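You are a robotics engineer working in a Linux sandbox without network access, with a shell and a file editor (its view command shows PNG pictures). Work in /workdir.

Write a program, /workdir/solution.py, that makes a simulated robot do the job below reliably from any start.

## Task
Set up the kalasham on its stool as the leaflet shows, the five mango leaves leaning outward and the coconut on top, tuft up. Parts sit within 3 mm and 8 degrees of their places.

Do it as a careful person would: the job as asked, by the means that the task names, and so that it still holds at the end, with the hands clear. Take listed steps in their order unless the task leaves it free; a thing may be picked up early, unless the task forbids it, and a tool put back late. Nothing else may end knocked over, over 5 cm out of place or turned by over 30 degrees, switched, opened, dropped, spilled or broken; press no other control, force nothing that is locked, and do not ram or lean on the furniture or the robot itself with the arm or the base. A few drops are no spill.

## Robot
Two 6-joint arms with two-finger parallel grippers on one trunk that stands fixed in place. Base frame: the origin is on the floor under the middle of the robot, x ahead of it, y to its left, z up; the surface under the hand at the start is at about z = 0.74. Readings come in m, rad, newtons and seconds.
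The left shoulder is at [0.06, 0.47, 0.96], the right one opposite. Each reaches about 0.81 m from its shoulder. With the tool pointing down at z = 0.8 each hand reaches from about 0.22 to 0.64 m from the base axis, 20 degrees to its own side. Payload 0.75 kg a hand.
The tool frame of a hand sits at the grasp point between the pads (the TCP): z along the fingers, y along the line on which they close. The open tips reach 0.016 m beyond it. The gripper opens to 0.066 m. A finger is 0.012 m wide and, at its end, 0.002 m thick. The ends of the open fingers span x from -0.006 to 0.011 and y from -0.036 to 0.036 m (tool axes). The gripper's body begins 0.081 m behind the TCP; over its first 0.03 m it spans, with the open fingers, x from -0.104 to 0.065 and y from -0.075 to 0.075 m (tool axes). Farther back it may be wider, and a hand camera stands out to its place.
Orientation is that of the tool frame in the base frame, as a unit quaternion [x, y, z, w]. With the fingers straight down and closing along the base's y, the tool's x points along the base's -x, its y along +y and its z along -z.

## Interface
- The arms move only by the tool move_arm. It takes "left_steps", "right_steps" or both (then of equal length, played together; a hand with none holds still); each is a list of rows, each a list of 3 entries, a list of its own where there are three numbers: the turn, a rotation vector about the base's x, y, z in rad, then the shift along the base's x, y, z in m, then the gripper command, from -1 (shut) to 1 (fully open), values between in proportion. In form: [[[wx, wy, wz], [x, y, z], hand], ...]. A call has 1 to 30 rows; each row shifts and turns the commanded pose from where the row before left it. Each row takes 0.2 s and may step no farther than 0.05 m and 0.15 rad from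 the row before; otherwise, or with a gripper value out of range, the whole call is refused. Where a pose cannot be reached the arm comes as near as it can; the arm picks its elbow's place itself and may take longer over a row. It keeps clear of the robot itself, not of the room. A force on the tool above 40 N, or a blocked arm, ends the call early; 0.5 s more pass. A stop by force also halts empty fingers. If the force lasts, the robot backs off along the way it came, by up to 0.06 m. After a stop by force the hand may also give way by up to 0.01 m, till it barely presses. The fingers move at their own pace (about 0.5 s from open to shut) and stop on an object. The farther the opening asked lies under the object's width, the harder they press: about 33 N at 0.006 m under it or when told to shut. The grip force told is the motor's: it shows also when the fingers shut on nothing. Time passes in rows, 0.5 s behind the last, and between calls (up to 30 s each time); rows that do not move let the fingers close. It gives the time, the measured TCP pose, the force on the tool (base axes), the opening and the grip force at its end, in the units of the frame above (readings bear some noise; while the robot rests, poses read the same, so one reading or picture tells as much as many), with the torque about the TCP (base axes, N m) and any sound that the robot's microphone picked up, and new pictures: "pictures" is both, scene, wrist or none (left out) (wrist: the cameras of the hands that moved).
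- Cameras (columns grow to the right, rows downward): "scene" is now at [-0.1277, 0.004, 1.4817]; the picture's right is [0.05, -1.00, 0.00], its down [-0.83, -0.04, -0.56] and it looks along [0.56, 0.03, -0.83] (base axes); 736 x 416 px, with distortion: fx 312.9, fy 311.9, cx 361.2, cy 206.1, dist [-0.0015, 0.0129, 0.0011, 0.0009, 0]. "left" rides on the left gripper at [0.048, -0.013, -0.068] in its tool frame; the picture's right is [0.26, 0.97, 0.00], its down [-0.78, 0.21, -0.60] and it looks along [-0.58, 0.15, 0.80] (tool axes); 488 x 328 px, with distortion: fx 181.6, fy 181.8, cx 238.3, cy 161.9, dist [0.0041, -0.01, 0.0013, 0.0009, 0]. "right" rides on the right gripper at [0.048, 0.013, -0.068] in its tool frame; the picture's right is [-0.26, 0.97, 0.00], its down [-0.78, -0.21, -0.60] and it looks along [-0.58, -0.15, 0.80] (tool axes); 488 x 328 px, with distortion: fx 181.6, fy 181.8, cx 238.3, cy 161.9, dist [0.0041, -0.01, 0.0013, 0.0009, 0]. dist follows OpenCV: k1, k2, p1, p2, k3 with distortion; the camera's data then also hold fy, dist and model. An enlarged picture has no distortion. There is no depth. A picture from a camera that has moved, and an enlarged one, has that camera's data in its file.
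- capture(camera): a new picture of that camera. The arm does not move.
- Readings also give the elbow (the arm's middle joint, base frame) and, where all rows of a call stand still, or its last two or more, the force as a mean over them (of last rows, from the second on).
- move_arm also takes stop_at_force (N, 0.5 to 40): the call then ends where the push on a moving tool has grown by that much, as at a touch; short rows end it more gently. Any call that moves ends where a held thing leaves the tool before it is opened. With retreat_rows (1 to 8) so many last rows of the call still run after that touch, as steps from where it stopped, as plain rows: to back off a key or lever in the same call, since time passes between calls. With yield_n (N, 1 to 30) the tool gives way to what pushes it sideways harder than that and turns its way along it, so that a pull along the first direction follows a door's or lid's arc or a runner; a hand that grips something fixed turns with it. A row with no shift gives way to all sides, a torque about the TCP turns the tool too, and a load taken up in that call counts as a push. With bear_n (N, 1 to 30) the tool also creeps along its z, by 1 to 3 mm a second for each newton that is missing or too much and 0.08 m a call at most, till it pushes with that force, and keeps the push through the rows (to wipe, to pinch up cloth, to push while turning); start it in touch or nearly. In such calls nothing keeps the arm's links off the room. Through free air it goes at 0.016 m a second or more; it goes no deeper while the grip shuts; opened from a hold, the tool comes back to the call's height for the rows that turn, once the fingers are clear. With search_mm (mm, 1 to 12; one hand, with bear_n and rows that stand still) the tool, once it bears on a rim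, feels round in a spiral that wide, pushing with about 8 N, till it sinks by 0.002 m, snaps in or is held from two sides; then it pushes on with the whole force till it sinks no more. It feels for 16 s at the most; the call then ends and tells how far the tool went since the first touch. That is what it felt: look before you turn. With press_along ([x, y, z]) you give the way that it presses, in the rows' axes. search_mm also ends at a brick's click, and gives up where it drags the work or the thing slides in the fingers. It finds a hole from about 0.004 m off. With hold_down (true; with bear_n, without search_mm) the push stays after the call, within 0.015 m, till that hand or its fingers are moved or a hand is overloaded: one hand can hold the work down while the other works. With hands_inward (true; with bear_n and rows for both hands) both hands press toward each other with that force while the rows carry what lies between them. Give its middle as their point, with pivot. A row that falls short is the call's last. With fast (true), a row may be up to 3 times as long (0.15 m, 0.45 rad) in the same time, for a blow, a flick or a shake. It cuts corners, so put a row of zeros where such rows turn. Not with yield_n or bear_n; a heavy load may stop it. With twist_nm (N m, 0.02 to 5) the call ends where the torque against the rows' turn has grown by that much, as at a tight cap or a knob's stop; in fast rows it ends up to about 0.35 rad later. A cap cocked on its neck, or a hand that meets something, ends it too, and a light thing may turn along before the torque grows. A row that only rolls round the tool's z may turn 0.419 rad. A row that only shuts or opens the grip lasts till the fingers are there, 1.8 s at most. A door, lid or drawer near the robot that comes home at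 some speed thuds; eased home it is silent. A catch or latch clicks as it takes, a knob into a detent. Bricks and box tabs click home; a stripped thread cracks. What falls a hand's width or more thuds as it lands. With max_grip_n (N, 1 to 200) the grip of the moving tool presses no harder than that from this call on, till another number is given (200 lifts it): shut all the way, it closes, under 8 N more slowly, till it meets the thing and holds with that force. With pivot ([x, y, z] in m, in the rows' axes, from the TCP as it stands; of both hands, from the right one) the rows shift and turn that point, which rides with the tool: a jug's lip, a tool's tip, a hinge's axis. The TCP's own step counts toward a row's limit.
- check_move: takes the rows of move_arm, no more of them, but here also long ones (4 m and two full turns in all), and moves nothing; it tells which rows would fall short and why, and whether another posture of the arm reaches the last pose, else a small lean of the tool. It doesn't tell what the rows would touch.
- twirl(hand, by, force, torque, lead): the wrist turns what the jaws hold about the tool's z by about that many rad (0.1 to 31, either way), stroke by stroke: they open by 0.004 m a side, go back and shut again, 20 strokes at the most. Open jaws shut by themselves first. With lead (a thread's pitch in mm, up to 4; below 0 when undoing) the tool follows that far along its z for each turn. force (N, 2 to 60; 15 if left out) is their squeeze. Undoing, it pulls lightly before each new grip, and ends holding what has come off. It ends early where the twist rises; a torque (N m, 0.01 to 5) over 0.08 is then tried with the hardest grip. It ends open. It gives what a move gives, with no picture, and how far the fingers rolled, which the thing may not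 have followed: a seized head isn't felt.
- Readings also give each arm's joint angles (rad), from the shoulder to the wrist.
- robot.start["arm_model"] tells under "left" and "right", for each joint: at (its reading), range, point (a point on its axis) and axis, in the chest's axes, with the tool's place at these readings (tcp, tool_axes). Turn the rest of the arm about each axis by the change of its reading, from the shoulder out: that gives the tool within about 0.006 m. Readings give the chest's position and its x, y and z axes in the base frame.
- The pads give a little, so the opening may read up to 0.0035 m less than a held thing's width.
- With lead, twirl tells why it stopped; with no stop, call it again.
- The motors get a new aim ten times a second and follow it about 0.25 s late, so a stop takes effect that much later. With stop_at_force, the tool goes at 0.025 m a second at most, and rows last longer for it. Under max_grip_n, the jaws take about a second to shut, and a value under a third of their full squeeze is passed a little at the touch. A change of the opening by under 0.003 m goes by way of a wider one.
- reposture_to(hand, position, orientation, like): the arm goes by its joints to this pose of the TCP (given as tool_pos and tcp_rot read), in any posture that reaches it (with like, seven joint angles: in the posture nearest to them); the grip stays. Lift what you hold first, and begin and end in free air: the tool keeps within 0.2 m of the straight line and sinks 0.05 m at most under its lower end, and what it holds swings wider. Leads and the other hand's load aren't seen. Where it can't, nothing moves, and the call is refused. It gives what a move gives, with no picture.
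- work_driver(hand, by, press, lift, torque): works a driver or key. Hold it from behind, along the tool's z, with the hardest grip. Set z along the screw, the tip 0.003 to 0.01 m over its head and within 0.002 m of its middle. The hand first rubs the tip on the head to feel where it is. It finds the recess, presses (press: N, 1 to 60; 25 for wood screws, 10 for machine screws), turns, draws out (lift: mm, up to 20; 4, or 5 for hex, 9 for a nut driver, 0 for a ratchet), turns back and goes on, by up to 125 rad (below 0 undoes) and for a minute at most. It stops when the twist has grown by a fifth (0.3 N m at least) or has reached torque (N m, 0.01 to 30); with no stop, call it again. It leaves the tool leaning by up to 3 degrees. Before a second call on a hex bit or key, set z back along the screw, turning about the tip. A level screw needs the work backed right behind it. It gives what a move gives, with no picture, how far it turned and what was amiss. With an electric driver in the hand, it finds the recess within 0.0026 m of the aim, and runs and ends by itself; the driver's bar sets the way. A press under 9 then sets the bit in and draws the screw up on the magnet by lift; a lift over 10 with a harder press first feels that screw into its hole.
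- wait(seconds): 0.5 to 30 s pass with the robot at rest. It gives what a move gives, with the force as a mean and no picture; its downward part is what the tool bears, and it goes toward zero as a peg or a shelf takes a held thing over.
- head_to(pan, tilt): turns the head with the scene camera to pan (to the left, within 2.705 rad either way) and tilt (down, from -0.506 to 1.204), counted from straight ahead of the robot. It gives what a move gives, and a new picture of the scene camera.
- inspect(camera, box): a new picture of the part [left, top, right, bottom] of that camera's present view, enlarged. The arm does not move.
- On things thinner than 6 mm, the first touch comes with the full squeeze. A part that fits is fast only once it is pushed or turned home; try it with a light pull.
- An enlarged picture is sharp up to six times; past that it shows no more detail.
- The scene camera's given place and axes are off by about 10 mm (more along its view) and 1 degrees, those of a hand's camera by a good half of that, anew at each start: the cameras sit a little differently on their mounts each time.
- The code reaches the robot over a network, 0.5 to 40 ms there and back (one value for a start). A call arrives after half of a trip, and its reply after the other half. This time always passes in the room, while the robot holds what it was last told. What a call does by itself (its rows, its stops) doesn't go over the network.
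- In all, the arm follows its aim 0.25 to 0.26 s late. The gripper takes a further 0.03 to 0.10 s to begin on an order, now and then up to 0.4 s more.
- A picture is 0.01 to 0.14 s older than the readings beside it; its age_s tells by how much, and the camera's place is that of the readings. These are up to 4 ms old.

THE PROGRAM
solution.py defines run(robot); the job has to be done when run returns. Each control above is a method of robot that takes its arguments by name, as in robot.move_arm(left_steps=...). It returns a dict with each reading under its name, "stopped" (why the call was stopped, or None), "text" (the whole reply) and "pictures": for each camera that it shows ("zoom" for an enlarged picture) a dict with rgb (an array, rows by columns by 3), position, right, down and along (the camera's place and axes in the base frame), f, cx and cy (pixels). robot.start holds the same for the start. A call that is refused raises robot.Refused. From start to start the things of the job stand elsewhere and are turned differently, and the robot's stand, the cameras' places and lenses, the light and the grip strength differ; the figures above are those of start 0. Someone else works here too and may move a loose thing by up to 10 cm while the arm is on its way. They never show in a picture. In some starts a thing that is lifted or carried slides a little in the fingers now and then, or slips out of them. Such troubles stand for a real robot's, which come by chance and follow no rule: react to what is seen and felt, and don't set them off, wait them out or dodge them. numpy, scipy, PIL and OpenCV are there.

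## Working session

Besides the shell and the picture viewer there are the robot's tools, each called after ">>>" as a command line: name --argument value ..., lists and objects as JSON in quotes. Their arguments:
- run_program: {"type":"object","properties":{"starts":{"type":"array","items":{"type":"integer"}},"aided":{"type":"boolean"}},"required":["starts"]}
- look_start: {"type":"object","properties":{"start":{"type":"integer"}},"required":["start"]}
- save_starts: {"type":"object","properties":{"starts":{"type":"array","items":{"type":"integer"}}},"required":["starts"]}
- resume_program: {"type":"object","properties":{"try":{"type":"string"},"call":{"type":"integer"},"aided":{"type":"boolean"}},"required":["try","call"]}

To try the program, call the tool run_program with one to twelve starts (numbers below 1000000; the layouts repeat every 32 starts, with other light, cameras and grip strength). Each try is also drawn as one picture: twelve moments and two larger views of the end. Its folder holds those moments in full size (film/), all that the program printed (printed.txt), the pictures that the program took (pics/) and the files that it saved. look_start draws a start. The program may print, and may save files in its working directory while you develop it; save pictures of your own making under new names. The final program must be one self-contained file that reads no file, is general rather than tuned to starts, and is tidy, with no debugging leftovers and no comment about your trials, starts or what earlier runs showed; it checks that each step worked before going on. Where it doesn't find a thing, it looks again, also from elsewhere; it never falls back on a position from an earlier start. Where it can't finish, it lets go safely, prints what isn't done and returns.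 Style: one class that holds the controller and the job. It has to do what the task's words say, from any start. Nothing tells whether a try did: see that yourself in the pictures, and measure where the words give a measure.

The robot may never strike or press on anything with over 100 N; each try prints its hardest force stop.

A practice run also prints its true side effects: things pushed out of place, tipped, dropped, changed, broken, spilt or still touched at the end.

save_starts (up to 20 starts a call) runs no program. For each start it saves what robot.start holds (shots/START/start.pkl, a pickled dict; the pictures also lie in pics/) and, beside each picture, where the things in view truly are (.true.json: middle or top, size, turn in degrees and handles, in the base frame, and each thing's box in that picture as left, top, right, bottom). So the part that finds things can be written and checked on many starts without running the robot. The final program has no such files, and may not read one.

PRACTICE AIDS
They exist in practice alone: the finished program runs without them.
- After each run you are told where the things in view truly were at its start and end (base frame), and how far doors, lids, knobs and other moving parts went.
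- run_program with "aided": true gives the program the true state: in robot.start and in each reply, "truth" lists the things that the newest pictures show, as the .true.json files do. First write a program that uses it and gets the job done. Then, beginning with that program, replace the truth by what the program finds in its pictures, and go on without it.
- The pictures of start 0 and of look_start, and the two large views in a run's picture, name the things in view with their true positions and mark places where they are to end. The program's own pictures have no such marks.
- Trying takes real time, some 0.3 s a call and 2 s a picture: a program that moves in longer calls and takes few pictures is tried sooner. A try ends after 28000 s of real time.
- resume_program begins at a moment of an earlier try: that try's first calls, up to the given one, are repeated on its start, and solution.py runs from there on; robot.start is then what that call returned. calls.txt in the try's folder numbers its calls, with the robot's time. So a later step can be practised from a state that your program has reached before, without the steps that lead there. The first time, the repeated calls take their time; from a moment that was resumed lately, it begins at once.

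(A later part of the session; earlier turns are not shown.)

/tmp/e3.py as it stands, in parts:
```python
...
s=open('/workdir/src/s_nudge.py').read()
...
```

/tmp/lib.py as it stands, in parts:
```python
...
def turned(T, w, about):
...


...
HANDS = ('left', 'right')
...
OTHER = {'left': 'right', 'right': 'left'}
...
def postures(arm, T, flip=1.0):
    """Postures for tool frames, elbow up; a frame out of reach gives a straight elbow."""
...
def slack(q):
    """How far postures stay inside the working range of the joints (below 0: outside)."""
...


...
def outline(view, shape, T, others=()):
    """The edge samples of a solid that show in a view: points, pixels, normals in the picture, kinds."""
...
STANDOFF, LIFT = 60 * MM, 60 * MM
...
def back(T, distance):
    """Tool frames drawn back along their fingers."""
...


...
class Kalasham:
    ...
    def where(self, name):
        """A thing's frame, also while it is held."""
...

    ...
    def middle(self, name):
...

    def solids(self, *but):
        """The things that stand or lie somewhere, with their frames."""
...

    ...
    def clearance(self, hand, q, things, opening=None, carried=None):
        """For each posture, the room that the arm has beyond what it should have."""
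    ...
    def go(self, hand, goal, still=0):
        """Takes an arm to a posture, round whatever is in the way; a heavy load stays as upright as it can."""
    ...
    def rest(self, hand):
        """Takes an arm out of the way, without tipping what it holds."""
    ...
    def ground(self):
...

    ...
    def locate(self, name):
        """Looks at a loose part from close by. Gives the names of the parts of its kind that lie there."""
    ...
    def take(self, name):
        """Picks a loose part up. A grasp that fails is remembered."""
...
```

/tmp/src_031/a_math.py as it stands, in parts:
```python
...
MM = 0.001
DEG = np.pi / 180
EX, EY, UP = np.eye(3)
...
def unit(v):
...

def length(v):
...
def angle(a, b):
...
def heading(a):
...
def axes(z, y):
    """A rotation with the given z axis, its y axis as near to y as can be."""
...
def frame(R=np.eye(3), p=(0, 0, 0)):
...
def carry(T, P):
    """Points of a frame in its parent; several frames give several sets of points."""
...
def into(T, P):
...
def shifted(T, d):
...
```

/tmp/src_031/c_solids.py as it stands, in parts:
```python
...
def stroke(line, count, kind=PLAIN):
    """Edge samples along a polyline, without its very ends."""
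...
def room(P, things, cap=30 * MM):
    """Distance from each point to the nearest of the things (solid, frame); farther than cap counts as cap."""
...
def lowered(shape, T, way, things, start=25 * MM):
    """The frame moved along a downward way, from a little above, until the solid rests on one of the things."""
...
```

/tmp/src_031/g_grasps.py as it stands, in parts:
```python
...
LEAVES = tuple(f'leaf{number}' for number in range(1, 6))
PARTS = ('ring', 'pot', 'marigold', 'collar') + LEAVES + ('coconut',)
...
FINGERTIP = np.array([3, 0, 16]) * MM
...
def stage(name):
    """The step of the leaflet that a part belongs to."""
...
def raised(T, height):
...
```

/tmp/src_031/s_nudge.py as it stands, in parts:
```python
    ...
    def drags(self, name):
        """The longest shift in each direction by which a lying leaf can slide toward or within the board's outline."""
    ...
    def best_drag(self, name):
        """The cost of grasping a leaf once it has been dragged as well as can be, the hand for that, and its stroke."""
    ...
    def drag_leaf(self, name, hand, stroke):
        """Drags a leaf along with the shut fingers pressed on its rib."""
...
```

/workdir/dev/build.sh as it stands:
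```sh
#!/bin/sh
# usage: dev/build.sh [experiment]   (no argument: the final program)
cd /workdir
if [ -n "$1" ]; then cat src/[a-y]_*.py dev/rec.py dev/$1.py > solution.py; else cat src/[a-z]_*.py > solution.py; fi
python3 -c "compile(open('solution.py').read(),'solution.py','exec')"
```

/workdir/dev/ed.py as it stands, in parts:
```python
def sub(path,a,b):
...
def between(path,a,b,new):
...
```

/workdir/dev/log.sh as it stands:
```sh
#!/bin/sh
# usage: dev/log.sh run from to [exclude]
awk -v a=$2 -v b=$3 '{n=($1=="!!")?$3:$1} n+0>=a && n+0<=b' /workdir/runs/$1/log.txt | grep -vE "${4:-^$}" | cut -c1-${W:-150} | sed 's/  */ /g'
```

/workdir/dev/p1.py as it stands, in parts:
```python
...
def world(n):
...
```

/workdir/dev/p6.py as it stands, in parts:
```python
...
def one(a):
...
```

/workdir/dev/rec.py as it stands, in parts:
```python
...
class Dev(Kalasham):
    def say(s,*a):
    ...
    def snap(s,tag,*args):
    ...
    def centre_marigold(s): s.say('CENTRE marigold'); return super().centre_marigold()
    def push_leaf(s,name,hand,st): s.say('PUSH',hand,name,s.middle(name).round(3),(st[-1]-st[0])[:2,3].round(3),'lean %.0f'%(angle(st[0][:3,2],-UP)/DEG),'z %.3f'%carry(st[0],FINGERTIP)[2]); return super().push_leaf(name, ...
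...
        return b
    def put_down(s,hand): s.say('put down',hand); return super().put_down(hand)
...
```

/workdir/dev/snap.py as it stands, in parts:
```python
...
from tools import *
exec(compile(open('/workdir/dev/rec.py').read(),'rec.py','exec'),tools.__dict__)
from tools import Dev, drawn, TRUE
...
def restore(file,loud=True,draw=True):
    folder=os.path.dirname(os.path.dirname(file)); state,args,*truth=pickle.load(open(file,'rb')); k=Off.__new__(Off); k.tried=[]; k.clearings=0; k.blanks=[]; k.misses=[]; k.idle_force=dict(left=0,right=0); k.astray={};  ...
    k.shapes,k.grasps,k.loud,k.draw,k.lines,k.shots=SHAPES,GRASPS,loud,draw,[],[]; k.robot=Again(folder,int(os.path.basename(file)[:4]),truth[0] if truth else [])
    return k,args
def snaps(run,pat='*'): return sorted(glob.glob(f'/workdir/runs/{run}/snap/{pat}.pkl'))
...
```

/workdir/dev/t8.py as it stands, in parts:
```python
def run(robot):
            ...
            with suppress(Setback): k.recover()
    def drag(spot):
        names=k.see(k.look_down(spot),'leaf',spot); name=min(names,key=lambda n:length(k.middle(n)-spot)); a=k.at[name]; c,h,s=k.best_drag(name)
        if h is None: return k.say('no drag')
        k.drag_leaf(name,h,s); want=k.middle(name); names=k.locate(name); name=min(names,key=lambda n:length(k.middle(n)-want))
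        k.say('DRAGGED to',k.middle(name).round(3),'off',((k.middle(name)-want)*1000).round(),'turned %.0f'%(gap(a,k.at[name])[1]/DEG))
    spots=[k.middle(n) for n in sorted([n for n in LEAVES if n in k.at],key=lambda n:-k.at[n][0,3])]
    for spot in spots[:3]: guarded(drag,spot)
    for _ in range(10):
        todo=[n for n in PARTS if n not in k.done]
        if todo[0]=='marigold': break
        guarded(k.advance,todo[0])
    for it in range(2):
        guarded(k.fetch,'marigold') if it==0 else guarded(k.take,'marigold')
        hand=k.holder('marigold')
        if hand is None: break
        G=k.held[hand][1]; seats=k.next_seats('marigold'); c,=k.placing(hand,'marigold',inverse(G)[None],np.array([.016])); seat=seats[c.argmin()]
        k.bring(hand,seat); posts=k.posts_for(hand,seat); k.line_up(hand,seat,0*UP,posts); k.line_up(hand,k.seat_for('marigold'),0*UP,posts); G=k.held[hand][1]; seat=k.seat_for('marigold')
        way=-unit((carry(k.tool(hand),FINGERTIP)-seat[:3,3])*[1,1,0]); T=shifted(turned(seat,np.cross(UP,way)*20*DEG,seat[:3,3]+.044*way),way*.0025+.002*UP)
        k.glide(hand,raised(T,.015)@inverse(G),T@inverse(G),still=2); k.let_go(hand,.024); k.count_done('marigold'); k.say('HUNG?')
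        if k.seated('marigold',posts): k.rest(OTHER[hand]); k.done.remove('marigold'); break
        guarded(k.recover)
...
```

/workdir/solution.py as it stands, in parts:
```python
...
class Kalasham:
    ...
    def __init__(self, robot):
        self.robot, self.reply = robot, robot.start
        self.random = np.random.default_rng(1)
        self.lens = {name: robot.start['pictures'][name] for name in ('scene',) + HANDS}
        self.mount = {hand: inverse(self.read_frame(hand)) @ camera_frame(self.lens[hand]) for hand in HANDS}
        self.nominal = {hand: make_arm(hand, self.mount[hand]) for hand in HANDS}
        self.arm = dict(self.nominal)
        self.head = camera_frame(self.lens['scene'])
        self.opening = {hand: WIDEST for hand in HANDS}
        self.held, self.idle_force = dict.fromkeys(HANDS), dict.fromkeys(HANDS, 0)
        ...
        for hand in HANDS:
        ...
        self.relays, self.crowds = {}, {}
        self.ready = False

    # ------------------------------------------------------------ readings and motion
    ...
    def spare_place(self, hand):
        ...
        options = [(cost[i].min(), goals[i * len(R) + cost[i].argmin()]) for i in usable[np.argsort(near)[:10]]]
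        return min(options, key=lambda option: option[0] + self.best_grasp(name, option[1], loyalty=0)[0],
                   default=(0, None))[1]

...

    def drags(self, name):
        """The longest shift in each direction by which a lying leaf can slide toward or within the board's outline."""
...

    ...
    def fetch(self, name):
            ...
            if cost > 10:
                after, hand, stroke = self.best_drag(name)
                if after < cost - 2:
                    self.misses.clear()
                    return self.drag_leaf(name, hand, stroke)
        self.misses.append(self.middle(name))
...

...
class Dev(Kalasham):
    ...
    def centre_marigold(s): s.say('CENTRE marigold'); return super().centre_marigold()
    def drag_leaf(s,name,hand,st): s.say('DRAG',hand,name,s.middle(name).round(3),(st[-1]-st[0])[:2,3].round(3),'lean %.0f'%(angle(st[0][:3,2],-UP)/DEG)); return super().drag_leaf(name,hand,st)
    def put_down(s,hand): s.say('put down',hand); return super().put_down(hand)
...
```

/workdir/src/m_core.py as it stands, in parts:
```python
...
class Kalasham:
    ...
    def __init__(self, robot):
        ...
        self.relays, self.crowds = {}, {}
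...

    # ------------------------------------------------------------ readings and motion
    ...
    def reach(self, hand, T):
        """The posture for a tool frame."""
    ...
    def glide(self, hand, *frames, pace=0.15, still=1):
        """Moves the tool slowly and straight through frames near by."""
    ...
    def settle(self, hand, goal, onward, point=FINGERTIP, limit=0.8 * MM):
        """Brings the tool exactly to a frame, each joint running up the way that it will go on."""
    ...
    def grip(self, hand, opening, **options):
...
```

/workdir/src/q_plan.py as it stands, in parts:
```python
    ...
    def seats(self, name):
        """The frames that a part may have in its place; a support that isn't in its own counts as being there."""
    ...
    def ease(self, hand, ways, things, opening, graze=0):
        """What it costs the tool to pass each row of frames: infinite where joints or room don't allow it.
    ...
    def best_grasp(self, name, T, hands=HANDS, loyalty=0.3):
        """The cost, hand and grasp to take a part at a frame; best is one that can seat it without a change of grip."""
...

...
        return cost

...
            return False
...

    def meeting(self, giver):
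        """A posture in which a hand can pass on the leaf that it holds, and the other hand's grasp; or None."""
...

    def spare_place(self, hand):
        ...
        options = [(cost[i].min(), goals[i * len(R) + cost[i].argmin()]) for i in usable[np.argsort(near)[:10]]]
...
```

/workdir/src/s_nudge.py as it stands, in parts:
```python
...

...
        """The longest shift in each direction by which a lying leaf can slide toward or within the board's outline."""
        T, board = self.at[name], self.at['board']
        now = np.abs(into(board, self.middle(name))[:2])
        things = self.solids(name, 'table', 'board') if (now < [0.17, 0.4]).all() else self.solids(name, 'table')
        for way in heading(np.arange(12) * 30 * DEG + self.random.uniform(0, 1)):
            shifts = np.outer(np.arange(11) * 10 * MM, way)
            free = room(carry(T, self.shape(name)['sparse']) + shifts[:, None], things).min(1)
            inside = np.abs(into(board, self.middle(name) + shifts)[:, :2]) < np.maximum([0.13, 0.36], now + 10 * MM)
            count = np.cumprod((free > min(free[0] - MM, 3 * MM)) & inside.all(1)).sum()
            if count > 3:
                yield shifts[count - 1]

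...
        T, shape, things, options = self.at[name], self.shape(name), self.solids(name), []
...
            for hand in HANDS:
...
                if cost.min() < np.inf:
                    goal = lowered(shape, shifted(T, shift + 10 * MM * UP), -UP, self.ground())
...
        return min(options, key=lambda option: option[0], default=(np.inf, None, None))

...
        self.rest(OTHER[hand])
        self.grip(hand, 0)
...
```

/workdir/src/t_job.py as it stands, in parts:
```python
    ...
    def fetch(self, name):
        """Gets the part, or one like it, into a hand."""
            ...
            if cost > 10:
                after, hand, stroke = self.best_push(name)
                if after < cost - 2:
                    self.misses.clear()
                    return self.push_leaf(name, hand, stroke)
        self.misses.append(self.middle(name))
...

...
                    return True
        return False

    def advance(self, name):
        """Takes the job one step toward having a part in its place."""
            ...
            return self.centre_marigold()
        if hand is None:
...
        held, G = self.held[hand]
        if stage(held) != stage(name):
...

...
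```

```bash
cd /workdir; export OMP_NUM_THREADS=1 OPENBLAS_NUM_THREADS=1; rm -rf /tmp/src_031; cp -r src /tmp/src_031; grep -n "def hanging" -A6 src/g_grasps.py; grep -n "def gripper_room" -A22 src/c_solids.py
python3 - <<'E'
import sys; sys.path.insert(0,'/workdir/dev')
from ed import *
between('s_nudge.py','    def drags(self',None,'''    def slides(self, name):
        """The longest shift in each direction by which a lying leaf can slide toward or within the board's outline."""
        T, board = self.at[name], self.at['board']
        now = np.abs(into(board, self.middle(name))[:2])
        things = self.solids(name, 'table', 'board') if (now < [0.17, 0.4]).all() else self.solids(name, 'table')
        for way in heading(np.arange(12) * 30 * DEG + self.random.uniform(0, 1)):
            shifts = np.outer(np.arange(11) * 10 * MM, way)
            free = room(carry(T, self.shape(name)['sparse']) + shifts[:, None], things).min(1)
            inside = np.abs(into(board, self.middle(name) + shifts)[:, :2]) < np.maximum([0.13, 0.36], now + 10 * MM)
            count = np.cumprod((free > min(free[0] - MM, 3 * MM)) & inside.all(1)).sum()
            if count > 3:
                yield shifts[count - 1]

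    def best_push(self, name):
        """The cost of grasping a leaf once it has been pushed as well as can be, the hand for that, and its stroke."""
        T, shape, things, options = self.at[name], self.shape(name), self.solids(name), []
        skin = carry(T, shape['skin'])
        centre = np.r_[skin[:, :2].mean(0), skin[:, 2].min()]
        R = axes(self.random.normal(0, 0.8, (3000, 3)) * [1, 1, 0] - UP, self.random.standard_normal((3000, 3)))
        high, aside = self.random.uniform(2, 12, len(R)) * MM, self.random.normal(0, 8, len(R)) * MM
        awkward = angle(R[:, :, 2], -UP) + high / (5 * MM) + np.abs(aside) / (8 * MM)
        for shift in self.slides(name):
            way, across = unit(shift), unit(np.cross(UP, shift))
            met = (np.abs((skin - centre) @ across - aside[:, None]) < 5 * MM) & (skin[:, 2] - centre[2] > high[:, None] + 2 * MM)
            behind = np.where(met, (skin - centre) @ way, 1).min(1)
            tips = centre + np.outer(behind, way) + np.outer(aside, across) + np.outer(high, UP)
            strokes = shifted(frame(R, tips - R @ FINGERTIP)[:, None], np.linspace(-18 * MM * way, shift, 5))
            for hand in HANDS:
                first, ends = strokes[:, 0], [strokes[:, 2], strokes[:, 4], raised(strokes[:, 4], 35 * MM)]
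                cost = self.ease(hand, [first, raised(first, 15 * MM), raised(first, 35 * MM)], things + [(shape, T)], 0)
                cost += self.ease(hand, ends, things, 0) + awkward
                if cost.min() < np.inf:
                    goal = lowered(shape, shifted(T, shift + 10 * MM * UP), -UP, self.ground())
                    options.append((cost.min() / 2 + min(self.foreseen(name, goal), 20), hand, strokes[cost.argmin()]))
        return min(options, key=lambda option: option[0], default=(np.inf, None, None))

    def push_leaf(self, name, hand, stroke):
        """Pushes a leaf along by its edge with the shut fingers."""
        self.rest(OTHER[hand])
        self.grip(hand, 0)
        self.go(hand, self.reach(hand, raised(stroke[0], 35 * MM)), still=2)
        self.settle(hand, raised(stroke[0], 12 * MM), stroke[0], limit=1.5 * MM)
        self.glide(hand, *stroke, pace=0.25)
        self.glide(hand, stroke[-1] + (stroke[-2] - stroke[-1]) / 4, raised(stroke[-1], 35 * MM), pace=0.25)
        self.at[name] = shifted(self.at[name], (stroke[-1] - stroke[1])[:3, 3])
''')
sub('t_job.py','self.best_drag(name)','self.best_push(name)')
sub('t_job.py','self.drag_leaf(name','self.push_leaf(name')
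sub('q_plan.py','''    def meeting(self, giver):''','''    def foreseen(self, name, T):
        """The cost of taking a part at a frame once the stack has been built up to it."""
        present = self.at
        coming = [part for part in PARTS[:4] if part not in self.done and stage(part) < stage(name)]
        self.at = dict(present, **{part: self.seats(part)[0] for part in coming})
        cost = self.best_grasp(name, T, loyalty=0)[0]
        self.at = present
        return cost

    def soon_barred(self, name):
        """Whether a leaf lies where it is much easier to take now than it will be beside the stack."""
        if 'collar' in self.done or name not in self.at or length(self.middle(name) - self.at['stool'][:3, 3]) > 0.2:
            return False
        later = self.foreseen(name, self.at[name])
        return later > 8.5 and self.best_grasp(name, self.at[name], loyalty=0)[0] < later - 3

    def meeting(self, giver):''')
sub('q_plan.py','''        return min(options, key=lambda option: option[0] + self.best_grasp(name, option[1], loyalty=0)[0],
                   default=(0, None))[1]''','''        return min(options, key=lambda option: option[0] + self.foreseen(name, option[1]), default=(0, None))[1]''')
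sub('t_job.py','''    def advance(self, name):''','''    def clear_early(self):
        """Takes up a leaf that the stack would bar, so that it is put elsewhere. Gives whether it took one."""
        for leaf in filter(self.soon_barred, LEAVES):
            if self.clearings < 5:
                self.clearings += 1
                for found in filter(self.soon_barred, self.locate(leaf)):
                    self.take(found)
                    return True
        return False

    def advance(self, name):''')
sub('t_job.py','''        if hand is None:
            return self.take(above[-1]) if above else self.fetch(name)
''','''        if hand is None:
            return self.take(above[-1]) if above else self.clear_early() or self.fetch(name)
''')
sub('m_core.py','''        self.ready = False
''','''        self.clearings, self.ready = 0, False
''')
sub('/workdir/dev/rec.py',"def drag_leaf(s,name,hand,st): s.say('DRAG',hand,name,s.middle(name).round(3),(st[-1]-st[0])[:2,3].round(3),'lean %.0f'%(angle(st[0][:3,2],-UP)/DEG)); return super().drag_leaf(name,hand,st)",
"def push_leaf(s,name,hand,st): s.say('PUSH',hand,name,s.middle(name).round(3),(st[-1]-st[0])[:2,3].round(3),'lean %.0f'%(angle(st[0][:3,2],-UP)/DEG),'z %.3f'%carry(st[0],FINGERTIP)[2]); return super().push_leaf(name,hand,st)\n    def soon_barred(s,name):\n        b=super().soon_barred(name)\n        if b: s.say('BARRED',name,s.middle(name).round(3))\n        return b")
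sub('/workdir/dev/snap.py','k.tried=[];','k.tried=[]; k.clearings=0;')
E
sed -i 's/best_drag/best_push/; s/k.drags/k.slides/' dev/p6.py; sed -n 1,200p src/a_math.py | grep -n "def shifted" -A8; time python3 dev/p6.py
```

```text
45:def hanging(name, seat):
46-    """Frames in which a part that goes round or into the pot's neck may have caught on its lip."""
47-    rim, *tilts = dict(marigold=(44, 17, 28), collar=(32, 10)).get(name, (0,))
48-    return [turned(seat, np.cross(UP, way) * tilt * DEG, seat[:3, 3] + rim * MM * way)
49-            for tilt in tilts for way in heading(np.arange(10) * 36 * DEG)]
50-
51-
291:def gripper_room(T, opening, things, cap=14 * MM):
292-    """For each tool frame, the room that the gripper has beyond what it should have, up to cap."""
293-    P, moves, margin = gripper_probes()
294-    apart = np.multiply.outer(np.broadcast_to(opening, len(T)), moves)
295-    middles = P.mean(1)
296-    extent = (length(P - middles[:, None]) + margin).max(1)
297-    at_middles = room(carry(T, middles + apart), things, cap + extent.max())
298-    free = np.minimum(at_middles.min(1) - margin.mean(1)[at_middles.argmin(1)], cap)
299-    i, j = np.nonzero((at_middles - extent < free[:, None]) & (free[:, None] > -6 * MM))
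300-    closer = room(carry(T[i], P[j] + apart[i, j][:, None]), things, cap + margin.max()) - margin[j]
301-    np.minimum.at(free, i, closer.min(1))
302-    return free
303-
304-
305-def make_limb(a, b, radius=36 * MM):
306-    def distance(P):
307-        share = np.clip((P - a) @ (b - a) / length(b - a) ** 2, 0, 1)
308-        return length(P - a - share[..., None] * (b - a)) - radius
309-
310-    corners = box_skin(0, np.full(3, radius), 1)
311-    return dict(solid(distance, None, np.vstack([a + corners, b + corners])), halo=5 * MM)
312-
313-
102:def shifted(T, d):
103-    return frame(T[..., :3, :3], T[..., :3, 3] + d)
104-
105-
106-def turned(T, w, about):
107-    R = rot(w)
108-    return frame(R @ T[:3, :3], about + R @ (T[:3, 3] - about))
109-
110-
27 leaf4 15.1 -> inf None None 7 1s
23 leaf5 17.8 -> 19.7 left (array([-0.02 , -0.044]), 'lean 43') 10 1s
6 leaf3 4.5 -> 5.2 right (array([-0.055, -0.039]), 'lean 15') 7 2s
19 leaf2 3.7 -> 4.1 right (array([-0.02 , -0.044]), 'lean 15') 9 2s
10 leaf2 3.5 -> 3.7 right (array([-0.071,  0.032]), 'lean 23') 7 2s
18 leaf5 0.9 -> 2.0 right (array([-0.011,  0.117]), 'lean 27') 3 2s
31 leaf5 5.2 -> inf None None 7 1s
1 leaf3 3.9 -> 4.9 right (array([ 0.01 , -0.108]), 'lean 27') 6 2s
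21 leaf2 5.1 -> 9.0 left (array([0.088, 0.008]), 'lean 41') 6 2s
21 leaf4 4.9 -> 6.5 right (array([-0.044,  0.02 ]), 'lean 25') 9 3s
real	0m11.796s
user	0m19.933s
sys	0m0.781s
```

```bash
cd /workdir; export OMP_NUM_THREADS=1 OPENBLAS_NUM_THREADS=1; python3 - <<'E'
import sys; sys.path.insert(0,'/workdir/dev')
from ed import *
sub('s_nudge.py','''            if count > 3:
                yield shifts[count - 1]''','''            yield from shifts[count - 1:1:-3] if count else ()''')
sub('s_nudge.py','The longest shift in each direction by which','The shifts by which')
sub('q_plan.py','''        cost = self.best_grasp(name, T, loyalty=0)[0]
        self.at = present
        return cost
''','''        try:
            return self.best_grasp(name, T, loyalty=0)[0]
        finally:
            self.at = present
''')
E
time python3 dev/p6.py; cat > /tmp/g23.py <<'E'
import sys; sys.path.insert(0,'/workdir/dev')
from p1 import *
k=world(23); name='leaf5'
for p in ('ring','pot'): k.at[p]=k.seats(p)[0]; k.done.append(p)
T=k.at[name]; print(T, carry(T,k.shape(name)['spine'][[0,64,-1]]), k.at['leaflet'], k.at['board'])
c,h,g=k.best_grasp(name,T,loyalty=0); tool=T@g['at']; print(c,h,g['cost'],g['opening'],tool,carry(g['at'],FINGERTIP))
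for far in (0,10*MM,25*MM,STANDOFF):
    q=postures(k.arm[h],back(tool,far)); print(far,slack(q),{n:round(float(k.clearance(h,q[None],[(k.shape(n),X)],g['opening'])[0])*1000,1) for n,X in k.at.items()})
for dx,dy in [(-.02,0),(-.04,0),(0,.02),(0,.04),(0,.06),(0,.1),(0,-.05),(0,-.1),(-.02,.02)]:
    print(dx,dy,'%.1f'%k.foreseen(name,shifted(T,np.array([dx,dy,0]))))
for a in range(-90,91,15): print(a,'%.1f'%k.foreseen(name,turned(T,UP*a*DEG,k.middle(name))),end='; ')
print(k.best_push(name)[:2])
E
python3 /tmp/g23.py
```

```text
27 leaf4 15.1 -> 22.3 right (array([0.016, 0.035]), 'lean 39') 16 1s
23 leaf5 17.8 -> 19.7 left (array([-0.02 , -0.044]), 'lean 43') 19 2s
6 leaf3 4.5 -> 5.2 right (array([-0.055, -0.039]), 'lean 15') 13 4s
19 leaf2 3.7 -> 3.9 right (array([-0.038, -0.004]), 'lean 9') 17 5s
10 leaf2 3.5 -> 3.7 right (array([-0.071,  0.032]), 'lean 23') 19 4s
18 leaf5 0.9 -> 2.0 right (array([-0.011,  0.117]), 'lean 27') 10 3s
31 leaf5 5.2 -> 8.3 right (array([-0.035,  0.016]), 'lean 39') 20 1s
1 leaf3 3.9 -> 4.9 right (array([ 0.01 , -0.108]), 'lean 27') 13 3s
21 leaf2 5.1 -> 6.8 left (array([0.039, 0.028]), 'lean 40') 17 4s
21 leaf4 4.9 -> 6.5 right (array([-0.044,  0.02 ]), 'lean 25') 25 6s
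[[-0.056  0.461 -0.886  0.648]
 [-0.818 -0.53  -0.223  0.06 ]
 [-0.572  0.712  0.407  0.753]
 [ 0.     0.     0.     1.   ]] [[ 0.626  0.054  0.763]
 [ 0.598  0.03   0.763]
 [ 0.564 -0.013  0.753]] [[ 0.891 -0.012  0.454  0.699]
 [ 0.011  1.     0.006 -0.068]
 [-0.454  0.     0.891  0.74 ]
 [ 0.     0.     0.     1.   ]] [[ 1.     0.014  0.     0.507]
 [-0.014  1.     0.    -0.057]
 [ 0.     0.     1.     0.749]
 [ 0.     0.     0.     1.   ]]
14.24892584640756 left 1.6785714285714286 0.024 [[ 0.795  0.461  0.394  0.624]
 [ 0.603 -0.53  -0.597  0.061]
 [-0.066  0.712 -0.699  0.769]
 [ 0.     0.     0.     1.   ]] [0.003 0.    0.017]
0 0.062102796823806594 {'trunk': 14.0, 'board': -1.3, 'table': 7.7, 'wall': 14.0, 'rack': 14.0, 'stand': 14.0, 'leaflet': 14.0, 'stool': 14.0, 'pot': 14.0, 'collar': 14.0, 'marigold': 14.0, 'ring': 14.0, 'leaf1': 14.0, 'leaf2': 14.0, 'leaf3': 14.0, 'leaf4': 14.0, 'coconut': 14.0, 'leaf5': 3.1}
0.01 0.10468619538487522 {'trunk': 14.0, 'board': 5.7, 'table': 14.0, 'wall': 14.0, 'rack': 14.0, 'stand': 14.0, 'leaflet': 14.0, 'stool': 14.0, 'pot': 14.0, 'collar': 14.0, 'marigold': 14.0, 'ring': 14.0, 'leaf1': 14.0, 'leaf2': 14.0, 'leaf3': 14.0, 'leaf4': 14.0, 'coconut': 14.0, 'leaf5': 6.2}
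0.025 0.16438495382811968 {'trunk': 14.0, 'board': 14.0, 'table': 14.0, 'wall': 14.0, 'rack': 14.0, 'stand': 14.0, 'leaflet': 14.0, 'stool': 14.0, 'pot': 14.0, 'collar': 14.0, 'marigold': 14.0, 'ring': 14.0, 'leaf1': 14.0, 'leaf2': 14.0, 'leaf3': 14.0, 'leaf4': 14.0, 'coconut': 14.0, 'leaf5': 14.0}
0.06 0.2259921232758952 {'trunk': 14.0, 'board': 14.0, 'table': 14.0, 'wall': 14.0, 'rack': 14.0, 'stand': 14.0, 'leaflet': 14.0, 'stool': 14.0, 'pot': 14.0, 'collar': 14.0, 'marigold': 14.0, 'ring': 14.0, 'leaf1': 14.0, 'leaf2': 14.0, 'leaf3': 14.0, 'leaf4': 14.0, 'coconut': 14.0, 'leaf5': 14.0}
-0.02 0 7.6
-0.04 0 7.3
0 0.02 17.6
0 0.04 7.5
0 0.06 5.3
0 0.1 4.8
0 -0.05 inf
0 -0.1 9.4
-0.02 0.02 7.4
-90 4.0; -75 5.6; -60 5.5; -45 5.5; -30 inf; -15 inf; 0 17.8; 15 7.6; 30 7.4; 45 7.4; 60 7.5; 75 7.6; 90 7.2; (np.float64(19.626086726649966), 'left')
real	0m20.305s
user	0m33.652s
sys	0m1.429s
```

```bash
cd /workdir; sed -i 's/best_drag/best_push/; s/k.drag_leaf/k.push_leaf/; s/DRAGGED/PUSHED/; s/range(10):/range(14):/' dev/t8.py; sed -i "s/        guarded(k.fetch,'marigold') if it==0/        k.clearings=9; guarded(k.fetch,'marigold') if it==0/; s/if todo\[0\]=='marigold': break/if todo[0]=='marigold' and not any(k.held.values()): break/" dev/t8.py; dev/build.sh t8
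```

```text
(no output)
```

>>> run_program --starts '[183,251]' --aided true

```text
start 183: the program crashed; ended at 406 s after 210 calls; force stops 0; side effects: kalasham garland is still touched; kalasham garland does not stay where it was left; picture: runs/032_start183/film.png
truly, at the start (base frame, m): kalasham stool middle [0.473, -0.053, 0.764], turned -165.0 degrees; brass pot ring middle [0.324, -0.01, 0.757], turned -170.0 degrees; kalasham pot middle [0.576, 0.12, 0.798], turned -90.0 degrees; marigold ring middle [0.416, 0.28, 0.757], turned 133.0 degrees; brass leaf collar middle [0.418, -0.229, 0.765], turned -90.0 degrees; enamel mango leaf middle [0.436, -0.338, 0.751], turned 159.0 degrees; enamel mango leaf middle [0.606, 0.024, 0.751], turned -139.0 degrees; enamel mango leaf middle [0.596, -0.214, 0.751], turned 46.0 degrees; enamel mango leaf middle [0.453, -0.437, 0.747], turned 152.0 degrees; enamel mango leaf middle [0.54, -0.5, 0.741], turned -174.0 degrees; turmeric coconut middle [0.621, 0.472, 0.773], turned -17.0 degrees; red felt board middle [0.505, -0.054, 0.753], turned -90.0 degrees
truly, at the end (base frame, m): kalasham stool middle [0.472, -0.054, 0.764], turned -165.0 degrees; brass pot ring middle [0.472, -0.054, 0.783], turned 79.0 degrees; kalasham pot middle [0.472, -0.054, 0.835], turned -108.0 degrees; marigold ring middle [0.471, -0.055, 0.902], turned -127.0 degrees; brass leaf collar middle [0.418, -0.229, 0.765], turned -90.0 degrees; enamel mango leaf middle [0.436, -0.338, 0.751], turned 159.0 degrees; enamel mango leaf middle [0.606, 0.024, 0.751], turned -139.0 degrees; enamel mango leaf middle [0.596, -0.257, 0.764], turned -4.0 degrees; enamel mango leaf middle [0.452, -0.433, 0.747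], turned 158.0 degrees; enamel mango leaf middle [0.547, -0.488, 0.742], turned -129.0 degrees; turmeric coconut middle [0.621, 0.472, 0.773], turned -17.0 degrees; red felt board middle [0.505, -0.054, 0.753], turned -90.0 degrees; kalasham leaflet middle [0.792, -0.064, 0.873], turned -89.0 degrees
Traceback (most recent call last):
  File "solution.py", line 2834, in run
    k.glide(hand,raised(T,.015)@inverse(G),T@inverse(G),still=2); k.let_go(hand,.024); k.count_done('marigold'); k.say('HUNG?')
    ~~~~~~~^^^^^^^^^^^^^^^^^^^^^^^^^^^^^^^^^^^^^^^^^^^^^^^^^^^^^
  File "solution.py", line 1501, in glide
    self.move(hand, self.reach(hand, np.array(frames)), pace, still)
                    ~~~~~~~~~~^^^^^^^^^^^^^^^^^^^^^^^^
  File "solution.py", line 1440, in reach
    raise Setback(f'the {hand} hand cannot reach there')
<run_path>.Setback: the left hand cannot reach there

start 251: the program crashed; ended at 498 s after 270 calls; force stops 0; side effects: kalasham garland is still touched; kalasham garland does not stay where it was left; picture: runs/032_start251/film.png
truly, at the start (base frame, m): kalasham stool middle [0.467, -0.004, 0.764], turned 94.0 degrees; brass pot ring middle [0.403, 0.129, 0.76], turned -72.0 degrees; kalasham pot middle [0.52, 0.165, 0.798], turned -90.0 degrees; marigold ring middle [0.332, 0.352, 0.757], turned 18.0 degrees; brass leaf collar middle [0.292, 0.119, 0.765], turned -178.0 degrees; enamel mango leaf middle [0.318, 0.007, 0.748], turned 92.0 degrees; enamel mango leaf middle [0.332, -0.327, 0.751], turned -14.0 degrees; enamel mango leaf middle [0.607, -0.013, 0.747], turned -112.0 degrees; enamel mango leaf middle [0.302, -0.082, 0.747], turned -21.0 degrees; enamel mango leaf middle [0.539, -0.172, 0.751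], turned -129.0 degrees; turmeric coconut middle [0.735, 0.271, 0.773], turned 135.0 degrees; red felt board middle [0.45, -0.01, 0.753], turned -90.0 degrees
truly, at the end (base frame, m): kalasham stool middle [0.466, -0.004, 0.764], turned 94.0 degrees; brass pot ring middle [0.466, -0.004, 0.783], turned -26.0 degrees; kalasham pot middle [0.466, -0.004, 0.835], turned -133.0 degrees; marigold ring middle [0.465, -0.004, 0.9], turned 84.0 degrees; brass leaf collar middle [0.292, 0.119, 0.765], turned -178.0 degrees; enamel mango leaf middle [0.304, -0.012, 0.747], turned 94.0 degrees; enamel mango leaf middle [0.332, -0.327, 0.751], turned -14.0 degrees; enamel mango leaf middle [0.607, -0.013, 0.747], turned -112.0 degrees; enamel mango leaf middle [0.302, -0.082, 0.747], turned -21.0 degrees; enamel mango leaf middle [0.517, -0.218, 0.751], turned -131.0 degrees; turmeric coconut middle [0.735, 0.271, 0.773], turned 135.0 degrees; red felt board middle [0.45, -0.01, 0.753], turned -90.0 degrees; kalasham leaflet middle [0.748, -0.063, 0.873], turned -95.0 degrees
Traceback (most recent call last):
  File "solution.py", line 2834, in run
    k.glide(hand,raised(T,.015)@inverse(G),T@inverse(G),still=2); k.let_go(hand,.024); k.count_done('marigold'); k.say('HUNG?')
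    ~~~~~~~^^^^^^^^^^^^^^^^^^^^^^^^^^^^^^^^^^^^^^^^^^^^^^^^^^^^^
  File "solution.py", line 1501, in glide
    self.move(hand, self.reach(hand, np.array(frames)), pace, still)
                    ~~~~~~~~~~^^^^^^^^^^^^^^^^^^^^^^^^
  File "solution.py", line 1440, in reach
    raise Setback(f'the {hand} hand cannot reach there')
<run_path>.Setback: the left hand cannot reach there
```

```bash
cd /workdir; for r in 032_start183 032_start251; do echo == $r; grep -E "approach|SEATED|SETB|!!|put|pass|END|PUSH|BARRED|no push|no drag|see leaf" runs/$r/log.txt | cut -c1-190; done
```

```text
== 032_start183
  55  111s   see leaf scene ['leaf1 0.84 err[ 0 -1  0] tilt 55/55', 'leaf2 0.81 err[-2 -1  1] tilt 65/66', 'leaf3 0.56 err[-19   5  19] tilt 63/66', 'leaf4 0.29 err[-3 13  8] tilt 66/75']
  58  121s   see leaf right ['leaf1 0.85 err[-1 -1  0] tilt 55/55', 'leaf5 0.65 err[1 2 1] tilt 75/75']
  58  121s PUSH right leaf1 [ 0.541 -0.503  0.741] [0.026 0.028] lean 1 z 0.745
  68  150s   see leaf right ['leaf1 0.77 err[-2 -1  0] tilt 65/66']
  68  150s PUSHED to [ 0.546 -0.491  0.742] off [-14.  -9.   1.] turned 42
  72  159s   see leaf right ['leaf3 0.81 err[-2 -1  0] tilt 65/66']
  72  159s PUSH right leaf3 [ 0.596 -0.217  0.751] [-0.012 -0.036] lean 14 z 0.756
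  82  186s   see leaf right ['leaf3 0.80 err[-2 -1  1] tilt 129/129']
  82  186s PUSHED to [ 0.596 -0.26   0.765] off [  9. -16.  15.] turned 138
  86  194s   see leaf right ['leaf2 0.78 err[-1 -1 -1] tilt 67/66', 'leaf4 0.71 err[-1  0  0] tilt 75/75']
  86  194s PUSH right leaf4 [ 0.454 -0.439  0.747] [-0.046  0.05 ] lean 4 z 0.750
  96  221s   see leaf right ['leaf2 0.81 err[-2 -1  2] tilt 65/66', 'leaf4 0.70 err[-3  1  3] tilt 71/72']
  96  221s PUSHED to [ 0.451 -0.434  0.75 ] off [ 31. -33.   3.] turned 10
 100  230s approach right ring w5 tip [ 16. -28.   1.] cost 0.2
 131  273s SEATED ring [-0.1 -0.7]
 136  286s approach left pot w3 tip [-23.  15.  91.] cost 0.0
 176  338s SEATED pot [-0.5  0.2]
 181  352s approach left marigold w16 tip [44. -1. -3.] cost 0.1
== 032_start251
  55  116s   see leaf scene ['leaf1 0.91 err[-1 -3  2] tilt 63/64', 'leaf2 0.86 err[ 2 -1  0] tilt 65/66', 'leaf3 0.84 err[-1 -2  0] tilt 58/58', 'leaf4 0.57 err[-7 -2 10] tilt 65/75', 'leaf
  58  128s   see leaf right ['leaf4 0.71 err[-3  2  4] tilt 74/75']
  58  128s PUSH left leaf4 [ 0.609 -0.006  0.751] [-0.053  0.106] lean 4 z 0.749
  69  161s   see leaf left ['leaf4 0.74 err[-2  3  3] tilt 74/75']
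  69  161s PUSHED to [ 0.61  -0.006  0.75 ] off [ 41. -79.  -1.] turned 1
  73  170s   see leaf right ['leaf5 0.73 err[1 0 0] tilt 66/66']
  73  170s PUSH right leaf5 [ 0.545 -0.167  0.751] [ 0.001 -0.118] lean 14 z 0.755
  84  202s   see leaf right ['leaf5 0.64 err[1 1 1] tilt 66/66']
  84  202s PUSHED to [ 0.523 -0.212  0.752] off [-22.  44.   0.] turned 2
  88  212s   see leaf left ['leaf1 0.89 err[ 0 -3 -1] tilt 63/64', 'leaf3 0.83 err[ 0 -2 -1] tilt 58/58']
  88  212s PUSH left leaf1 [0.323 0.008 0.747] [-0.017 -0.034] lean 5 z 0.751
  97  240s   see leaf right ['leaf1 0.83 err[ 0 -2 -1] tilt 58/58', 'leaf3 0.82 err[ 0 -3  0] tilt 66/68']
  97  240s PUSHED to [ 0.309 -0.01   0.747] off [-1.  7. -1.] turned 9
 101  250s approach left ring w7 tip [-25.  20.   1.] cost 0.3
 139  297s SEATED ring [-0.9  0.1]
 144  312s approach left pot w3 tip [-23. -15.  91.] cost 0.0
 239  438s SEATED pot [-0.6 -0.4]
 244  451s approach left marigold w16 tip [30. 30. -5.] cost 0.2
```

```bash
cd /workdir; sed -n '/^def find/,$p' src/f_find.py; dev/log.sh 032_start251 144 240 | cut -c1-150 | grep -v "fit stool"
```

```text
def find(views, kind, shape, count, known, ground, board, near, former, least, blanks):
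    """The best fits of up to so many things of a kind, sought in the first view and checked in all.

    With near, only within a hand's width of that place, else anywhere but at the blank places; former frames of
    such things are tried too."""
    view, found, tried = views[0], [], []
    while sum(result['worth'] > 0.55 or kind != 'leaf' for result in found) < count and len(tried) < 12:
        things = list(known) + [(shape, result['T']) for result in found]
        spots, like, shown = patches(view, kind, shape, things, board)
        spots = [patch for patch in spots if all(length(patch['spot'] - spot) > 10 * MM for spot in tried)]
        if near is not None:
            spots = sorted([patch for patch in spots if length(patch['spot'] - near) < 0.14],
                           key=lambda patch: length(patch['spot'] - near) - np.sqrt(patch['area']))
        else:
            spots = [patch for patch in spots if all(length(patch['spot'] - spot) > 40 * MM for spot in blanks)]
        spots = spots[:1 if kind == 'leaf' else 8]
        if not spots:
            break
        tried += [patch['spot'] for patch in spots]
        candidates = [guess for patch in spots for guess in guesses(view, kind, shape, patch, like, shown)]
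        frames = [T for T in former if kind != 'leaf' or length(carry(T, shape['middle']) - spots[0]['spot']) < 0.04]
        if kind == 'leaf':
            frames += [T for T in board @ SLOTS if shade(dict(view, leaf=like), kind, carry(T, shape['blade'])) > 0.5]
        else:
            frames += distinct(shape, [guess for guess in candidates if guess[1][2, 2] > 0.99], 1)
        frames += distinct(shape, [guess for guess in candidates if kind == 'leaf' or guess[1][2, 2] < 0.99], 4)
        veiled = [dict(each, blind=each['blind'] + things) for each in views]
        result = likeliest(veiled, kind, shape, frames, ground)
        if kind == 'leaf' and len(views) > 1 and (result is None or result['worth'] < 0.7):
            frames = distinct(shape, propped_guesses(veiled, shape, spots[0]['spot']), 4)
            results = [result, likeliest(veiled, kind, shape, frames, ground, set_down=False)]
            result = max(filter(None, results), key=lambda result: result['worth'], default=None)
        if result is None or result['worth'] < least * (0.3 if kind == 'leaf' and len(views) == 1 else 1):
            continue
        if all(length(carry(result['T'] - T, shape['middle'])) > 12 * MM for other, T in things if other is shape):
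            found.append(result)
    return sorted(found, key=lambda result: -result['worth'])[:count]


 144 312s see pot left ['pot 0.86 err[-2 1 0] tilt 0/0']
 144 312s approach left pot w3 tip [-23. -15. 91.] cost 0.0
 147 317s fit pot 0.84 0.90/215 0.90/136 moved 0.4mm 0.2° err[-2 1 0] tilt 0/0
 151 326s settle x3 [ 0.5 -0.7 0.5]
 153 330s grip left miss [0.4 0.2 0.1] -> [ 2.4 -0.4 1.1] w 3.8 F 33.5 lean 37
 156 332s load pot 0.76 0.80/122 0.81/31 tries 1 shift [-0. -1.7 0.3] turn [ 8. -1. -3.] w 2.3 err[-3 0 0] tilt 9/9
 159 335s load pot 0.76 0.79/124 0.94/14 tries 1 shift [-0. -0.3 0.2] turn [0. 0. 0.] w 2.3 err[-1 1 0] tilt 1/1
 159 335s posts 1
 159 335s place left pot
 160 338s settle x1 [ 0.7 -0.8 3.8]
 164 344s fit pot 0.68 0.68/13 0.79/130 0.65/97 moved 1.7mm 0.3° err[0 0 1] tilt 2/2
 168 353s settle x4 [-0.4 -0.3 0.2]
 171 353s fit pot 0.74 0.89/17 0.79/126 0.79/149 moved 1.0mm 0.7° err[-1 0 1] tilt 1/1
 174 360s settle x3 [-0.4 0.4 -0.6]
 177 360s fit pot 0.70 0.89/20 0.77/124 0.73/150 moved 0.4mm 0.2° err[-1 1 1] tilt 1/2
 181 362s fit pot 0.69 0.76/19 0.76/126 0.74/150 moved 0.6mm 1.6° err[-1 0 0] tilt 2/2
 181 362s misfit pot [ 2.1 -4. 6.6] 1.9°
 184 369s settle x2 [0.2 0.7 0.1]
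 187 369s fit pot 0.69 0.83/13 0.78/127 0.72/148 moved 0.8mm 0.8° err[-1 0 0] tilt 0/0
 189 373s settle x2 [ 0.6 0.1 -0.2]
 192 373s fit pot 0.69 0.86/20 0.78/127 0.69/115 moved 0.3mm 0.2° err[0 1 0] tilt 1/1
 196 376s fit pot 0.68 0.79/22 0.76/126 0.71/151 moved 0.7mm 0.8° err[0 0 0] tilt 2/1
 196 376s misfit pot [ 3.2 -3.7 6.7] 1.6°
 197 378s posts 2
 199 383s settle x2 [-0.7 0.1 -0.2]
 205 390s fit pot 0.69 0.47/14 0.77/128 0.79/152 0.69/87 moved 0.5mm 0.3° err[-1 0 1] tilt 1/1
 207 394s settle x2 [-0.4 0.2 0.2]
 212 400s fit pot 0.73 0.86/17 0.78/128 0.76/83 0.81/160 moved 0.2mm 0.3° err[0 0 1] tilt 1/1
 218 407s fit pot 0.65 0.75/15 0.74/125 0.69/179 0.68/130 moved 0.7mm 0.0° err[-1 0 0] tilt 0/0
 218 407s misfit pot [-1.8 -0.7 -0.2] 0.4°
 222 415s settle x3 [ 0.4 0.4 -1.3]
 227 420s fit pot 0.72 0.84/16 0.78/128 0.76/85 0.79/163 moved 1.1mm 0.2° err[0 0 1] tilt 1/1
 233 428s fit pot 0.64 0.85/16 0.72/127 0.70/185 0.64/130 moved 0.8mm 0.4° err[0 0 0] tilt 0/0
 233 428s misfit pot [-0.3 -0.9 -0.1] 0.3°
 234 431s grip left miss [-0.8 -0.4 -0.8] -> [-1. -0.2 -0.9] w 12.3 F 0.1 lean 45
 239 438s fit pot 0.72 0.83/21 0.81/196 0.75/169 moved 0.9mm 0.3° err[-1 0 1] tilt 0/0
 239 438s misfit pot [-0.8 -0.2 -0.9] 0.3°
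 239 438s SEATED pot [-0.6 -0.4]
```

```bash
cd /workdir; export OMP_NUM_THREADS=1 OPENBLAS_NUM_THREADS=1; cat > /tmp/b1.py <<'E'
import sys; sys.path.insert(0,'/workdir/dev')
from snap import *
k,a=restore(snaps('032_start251','*advance')[0],False)
T=k.at['leaf4']; print(T,carry(T,k.shape('leaf')['spine'][[0,64,-1]]),k.at['board'][:3,3])
for n in LEAVES: print(n,k.middle(n),k.foreseen(n,k.at[n]),k.best_grasp(n,k.at[n],loyalty=0)[:2])
E
python3 /tmp/b1.py; python3 dev/stack.py 1200 runs/032_start251/fits/0058_seeleaf.jpg runs/032_start251/fits/0069_seeleaf.jpg runs/032_start183/fits/0086_seeleaf.jpg runs/032_start183/fits/0096_seeleaf.jpg runs/032_start183/fits/0055_seeleaf.jpg runs/032_start183/fits/0082_seeleaf.jpg
```

```text
[[-0.269  0.512  0.816  0.582]
 [-0.762  0.405 -0.506  0.041]
 [-0.589 -0.757  0.281  0.755]
 [ 0.     0.     0.     1.   ]] [[ 0.602  0.028  0.762]
 [ 0.621 -0.003  0.758]
 [ 0.638 -0.054  0.743]] [ 0.454 -0.004  0.749]
leaf1 [ 0.307 -0.079  0.746] 2.3667343787583754 (np.float64(2.3667343787583754), 'right')
leaf2 [ 0.339 -0.323  0.751] 5.633523144241321 (np.float64(3.4172138273111106), 'right')
leaf3 [ 0.309 -0.01   0.747] 4.012135861639821 (np.float64(3.2284928826549018), 'right')
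leaf4 [ 0.61  -0.006  0.75 ] inf (inf, None)
leaf5 [ 0.523 -0.212  0.752] 1.499672707484574 (np.float64(1.467538756372901), 'right')
```

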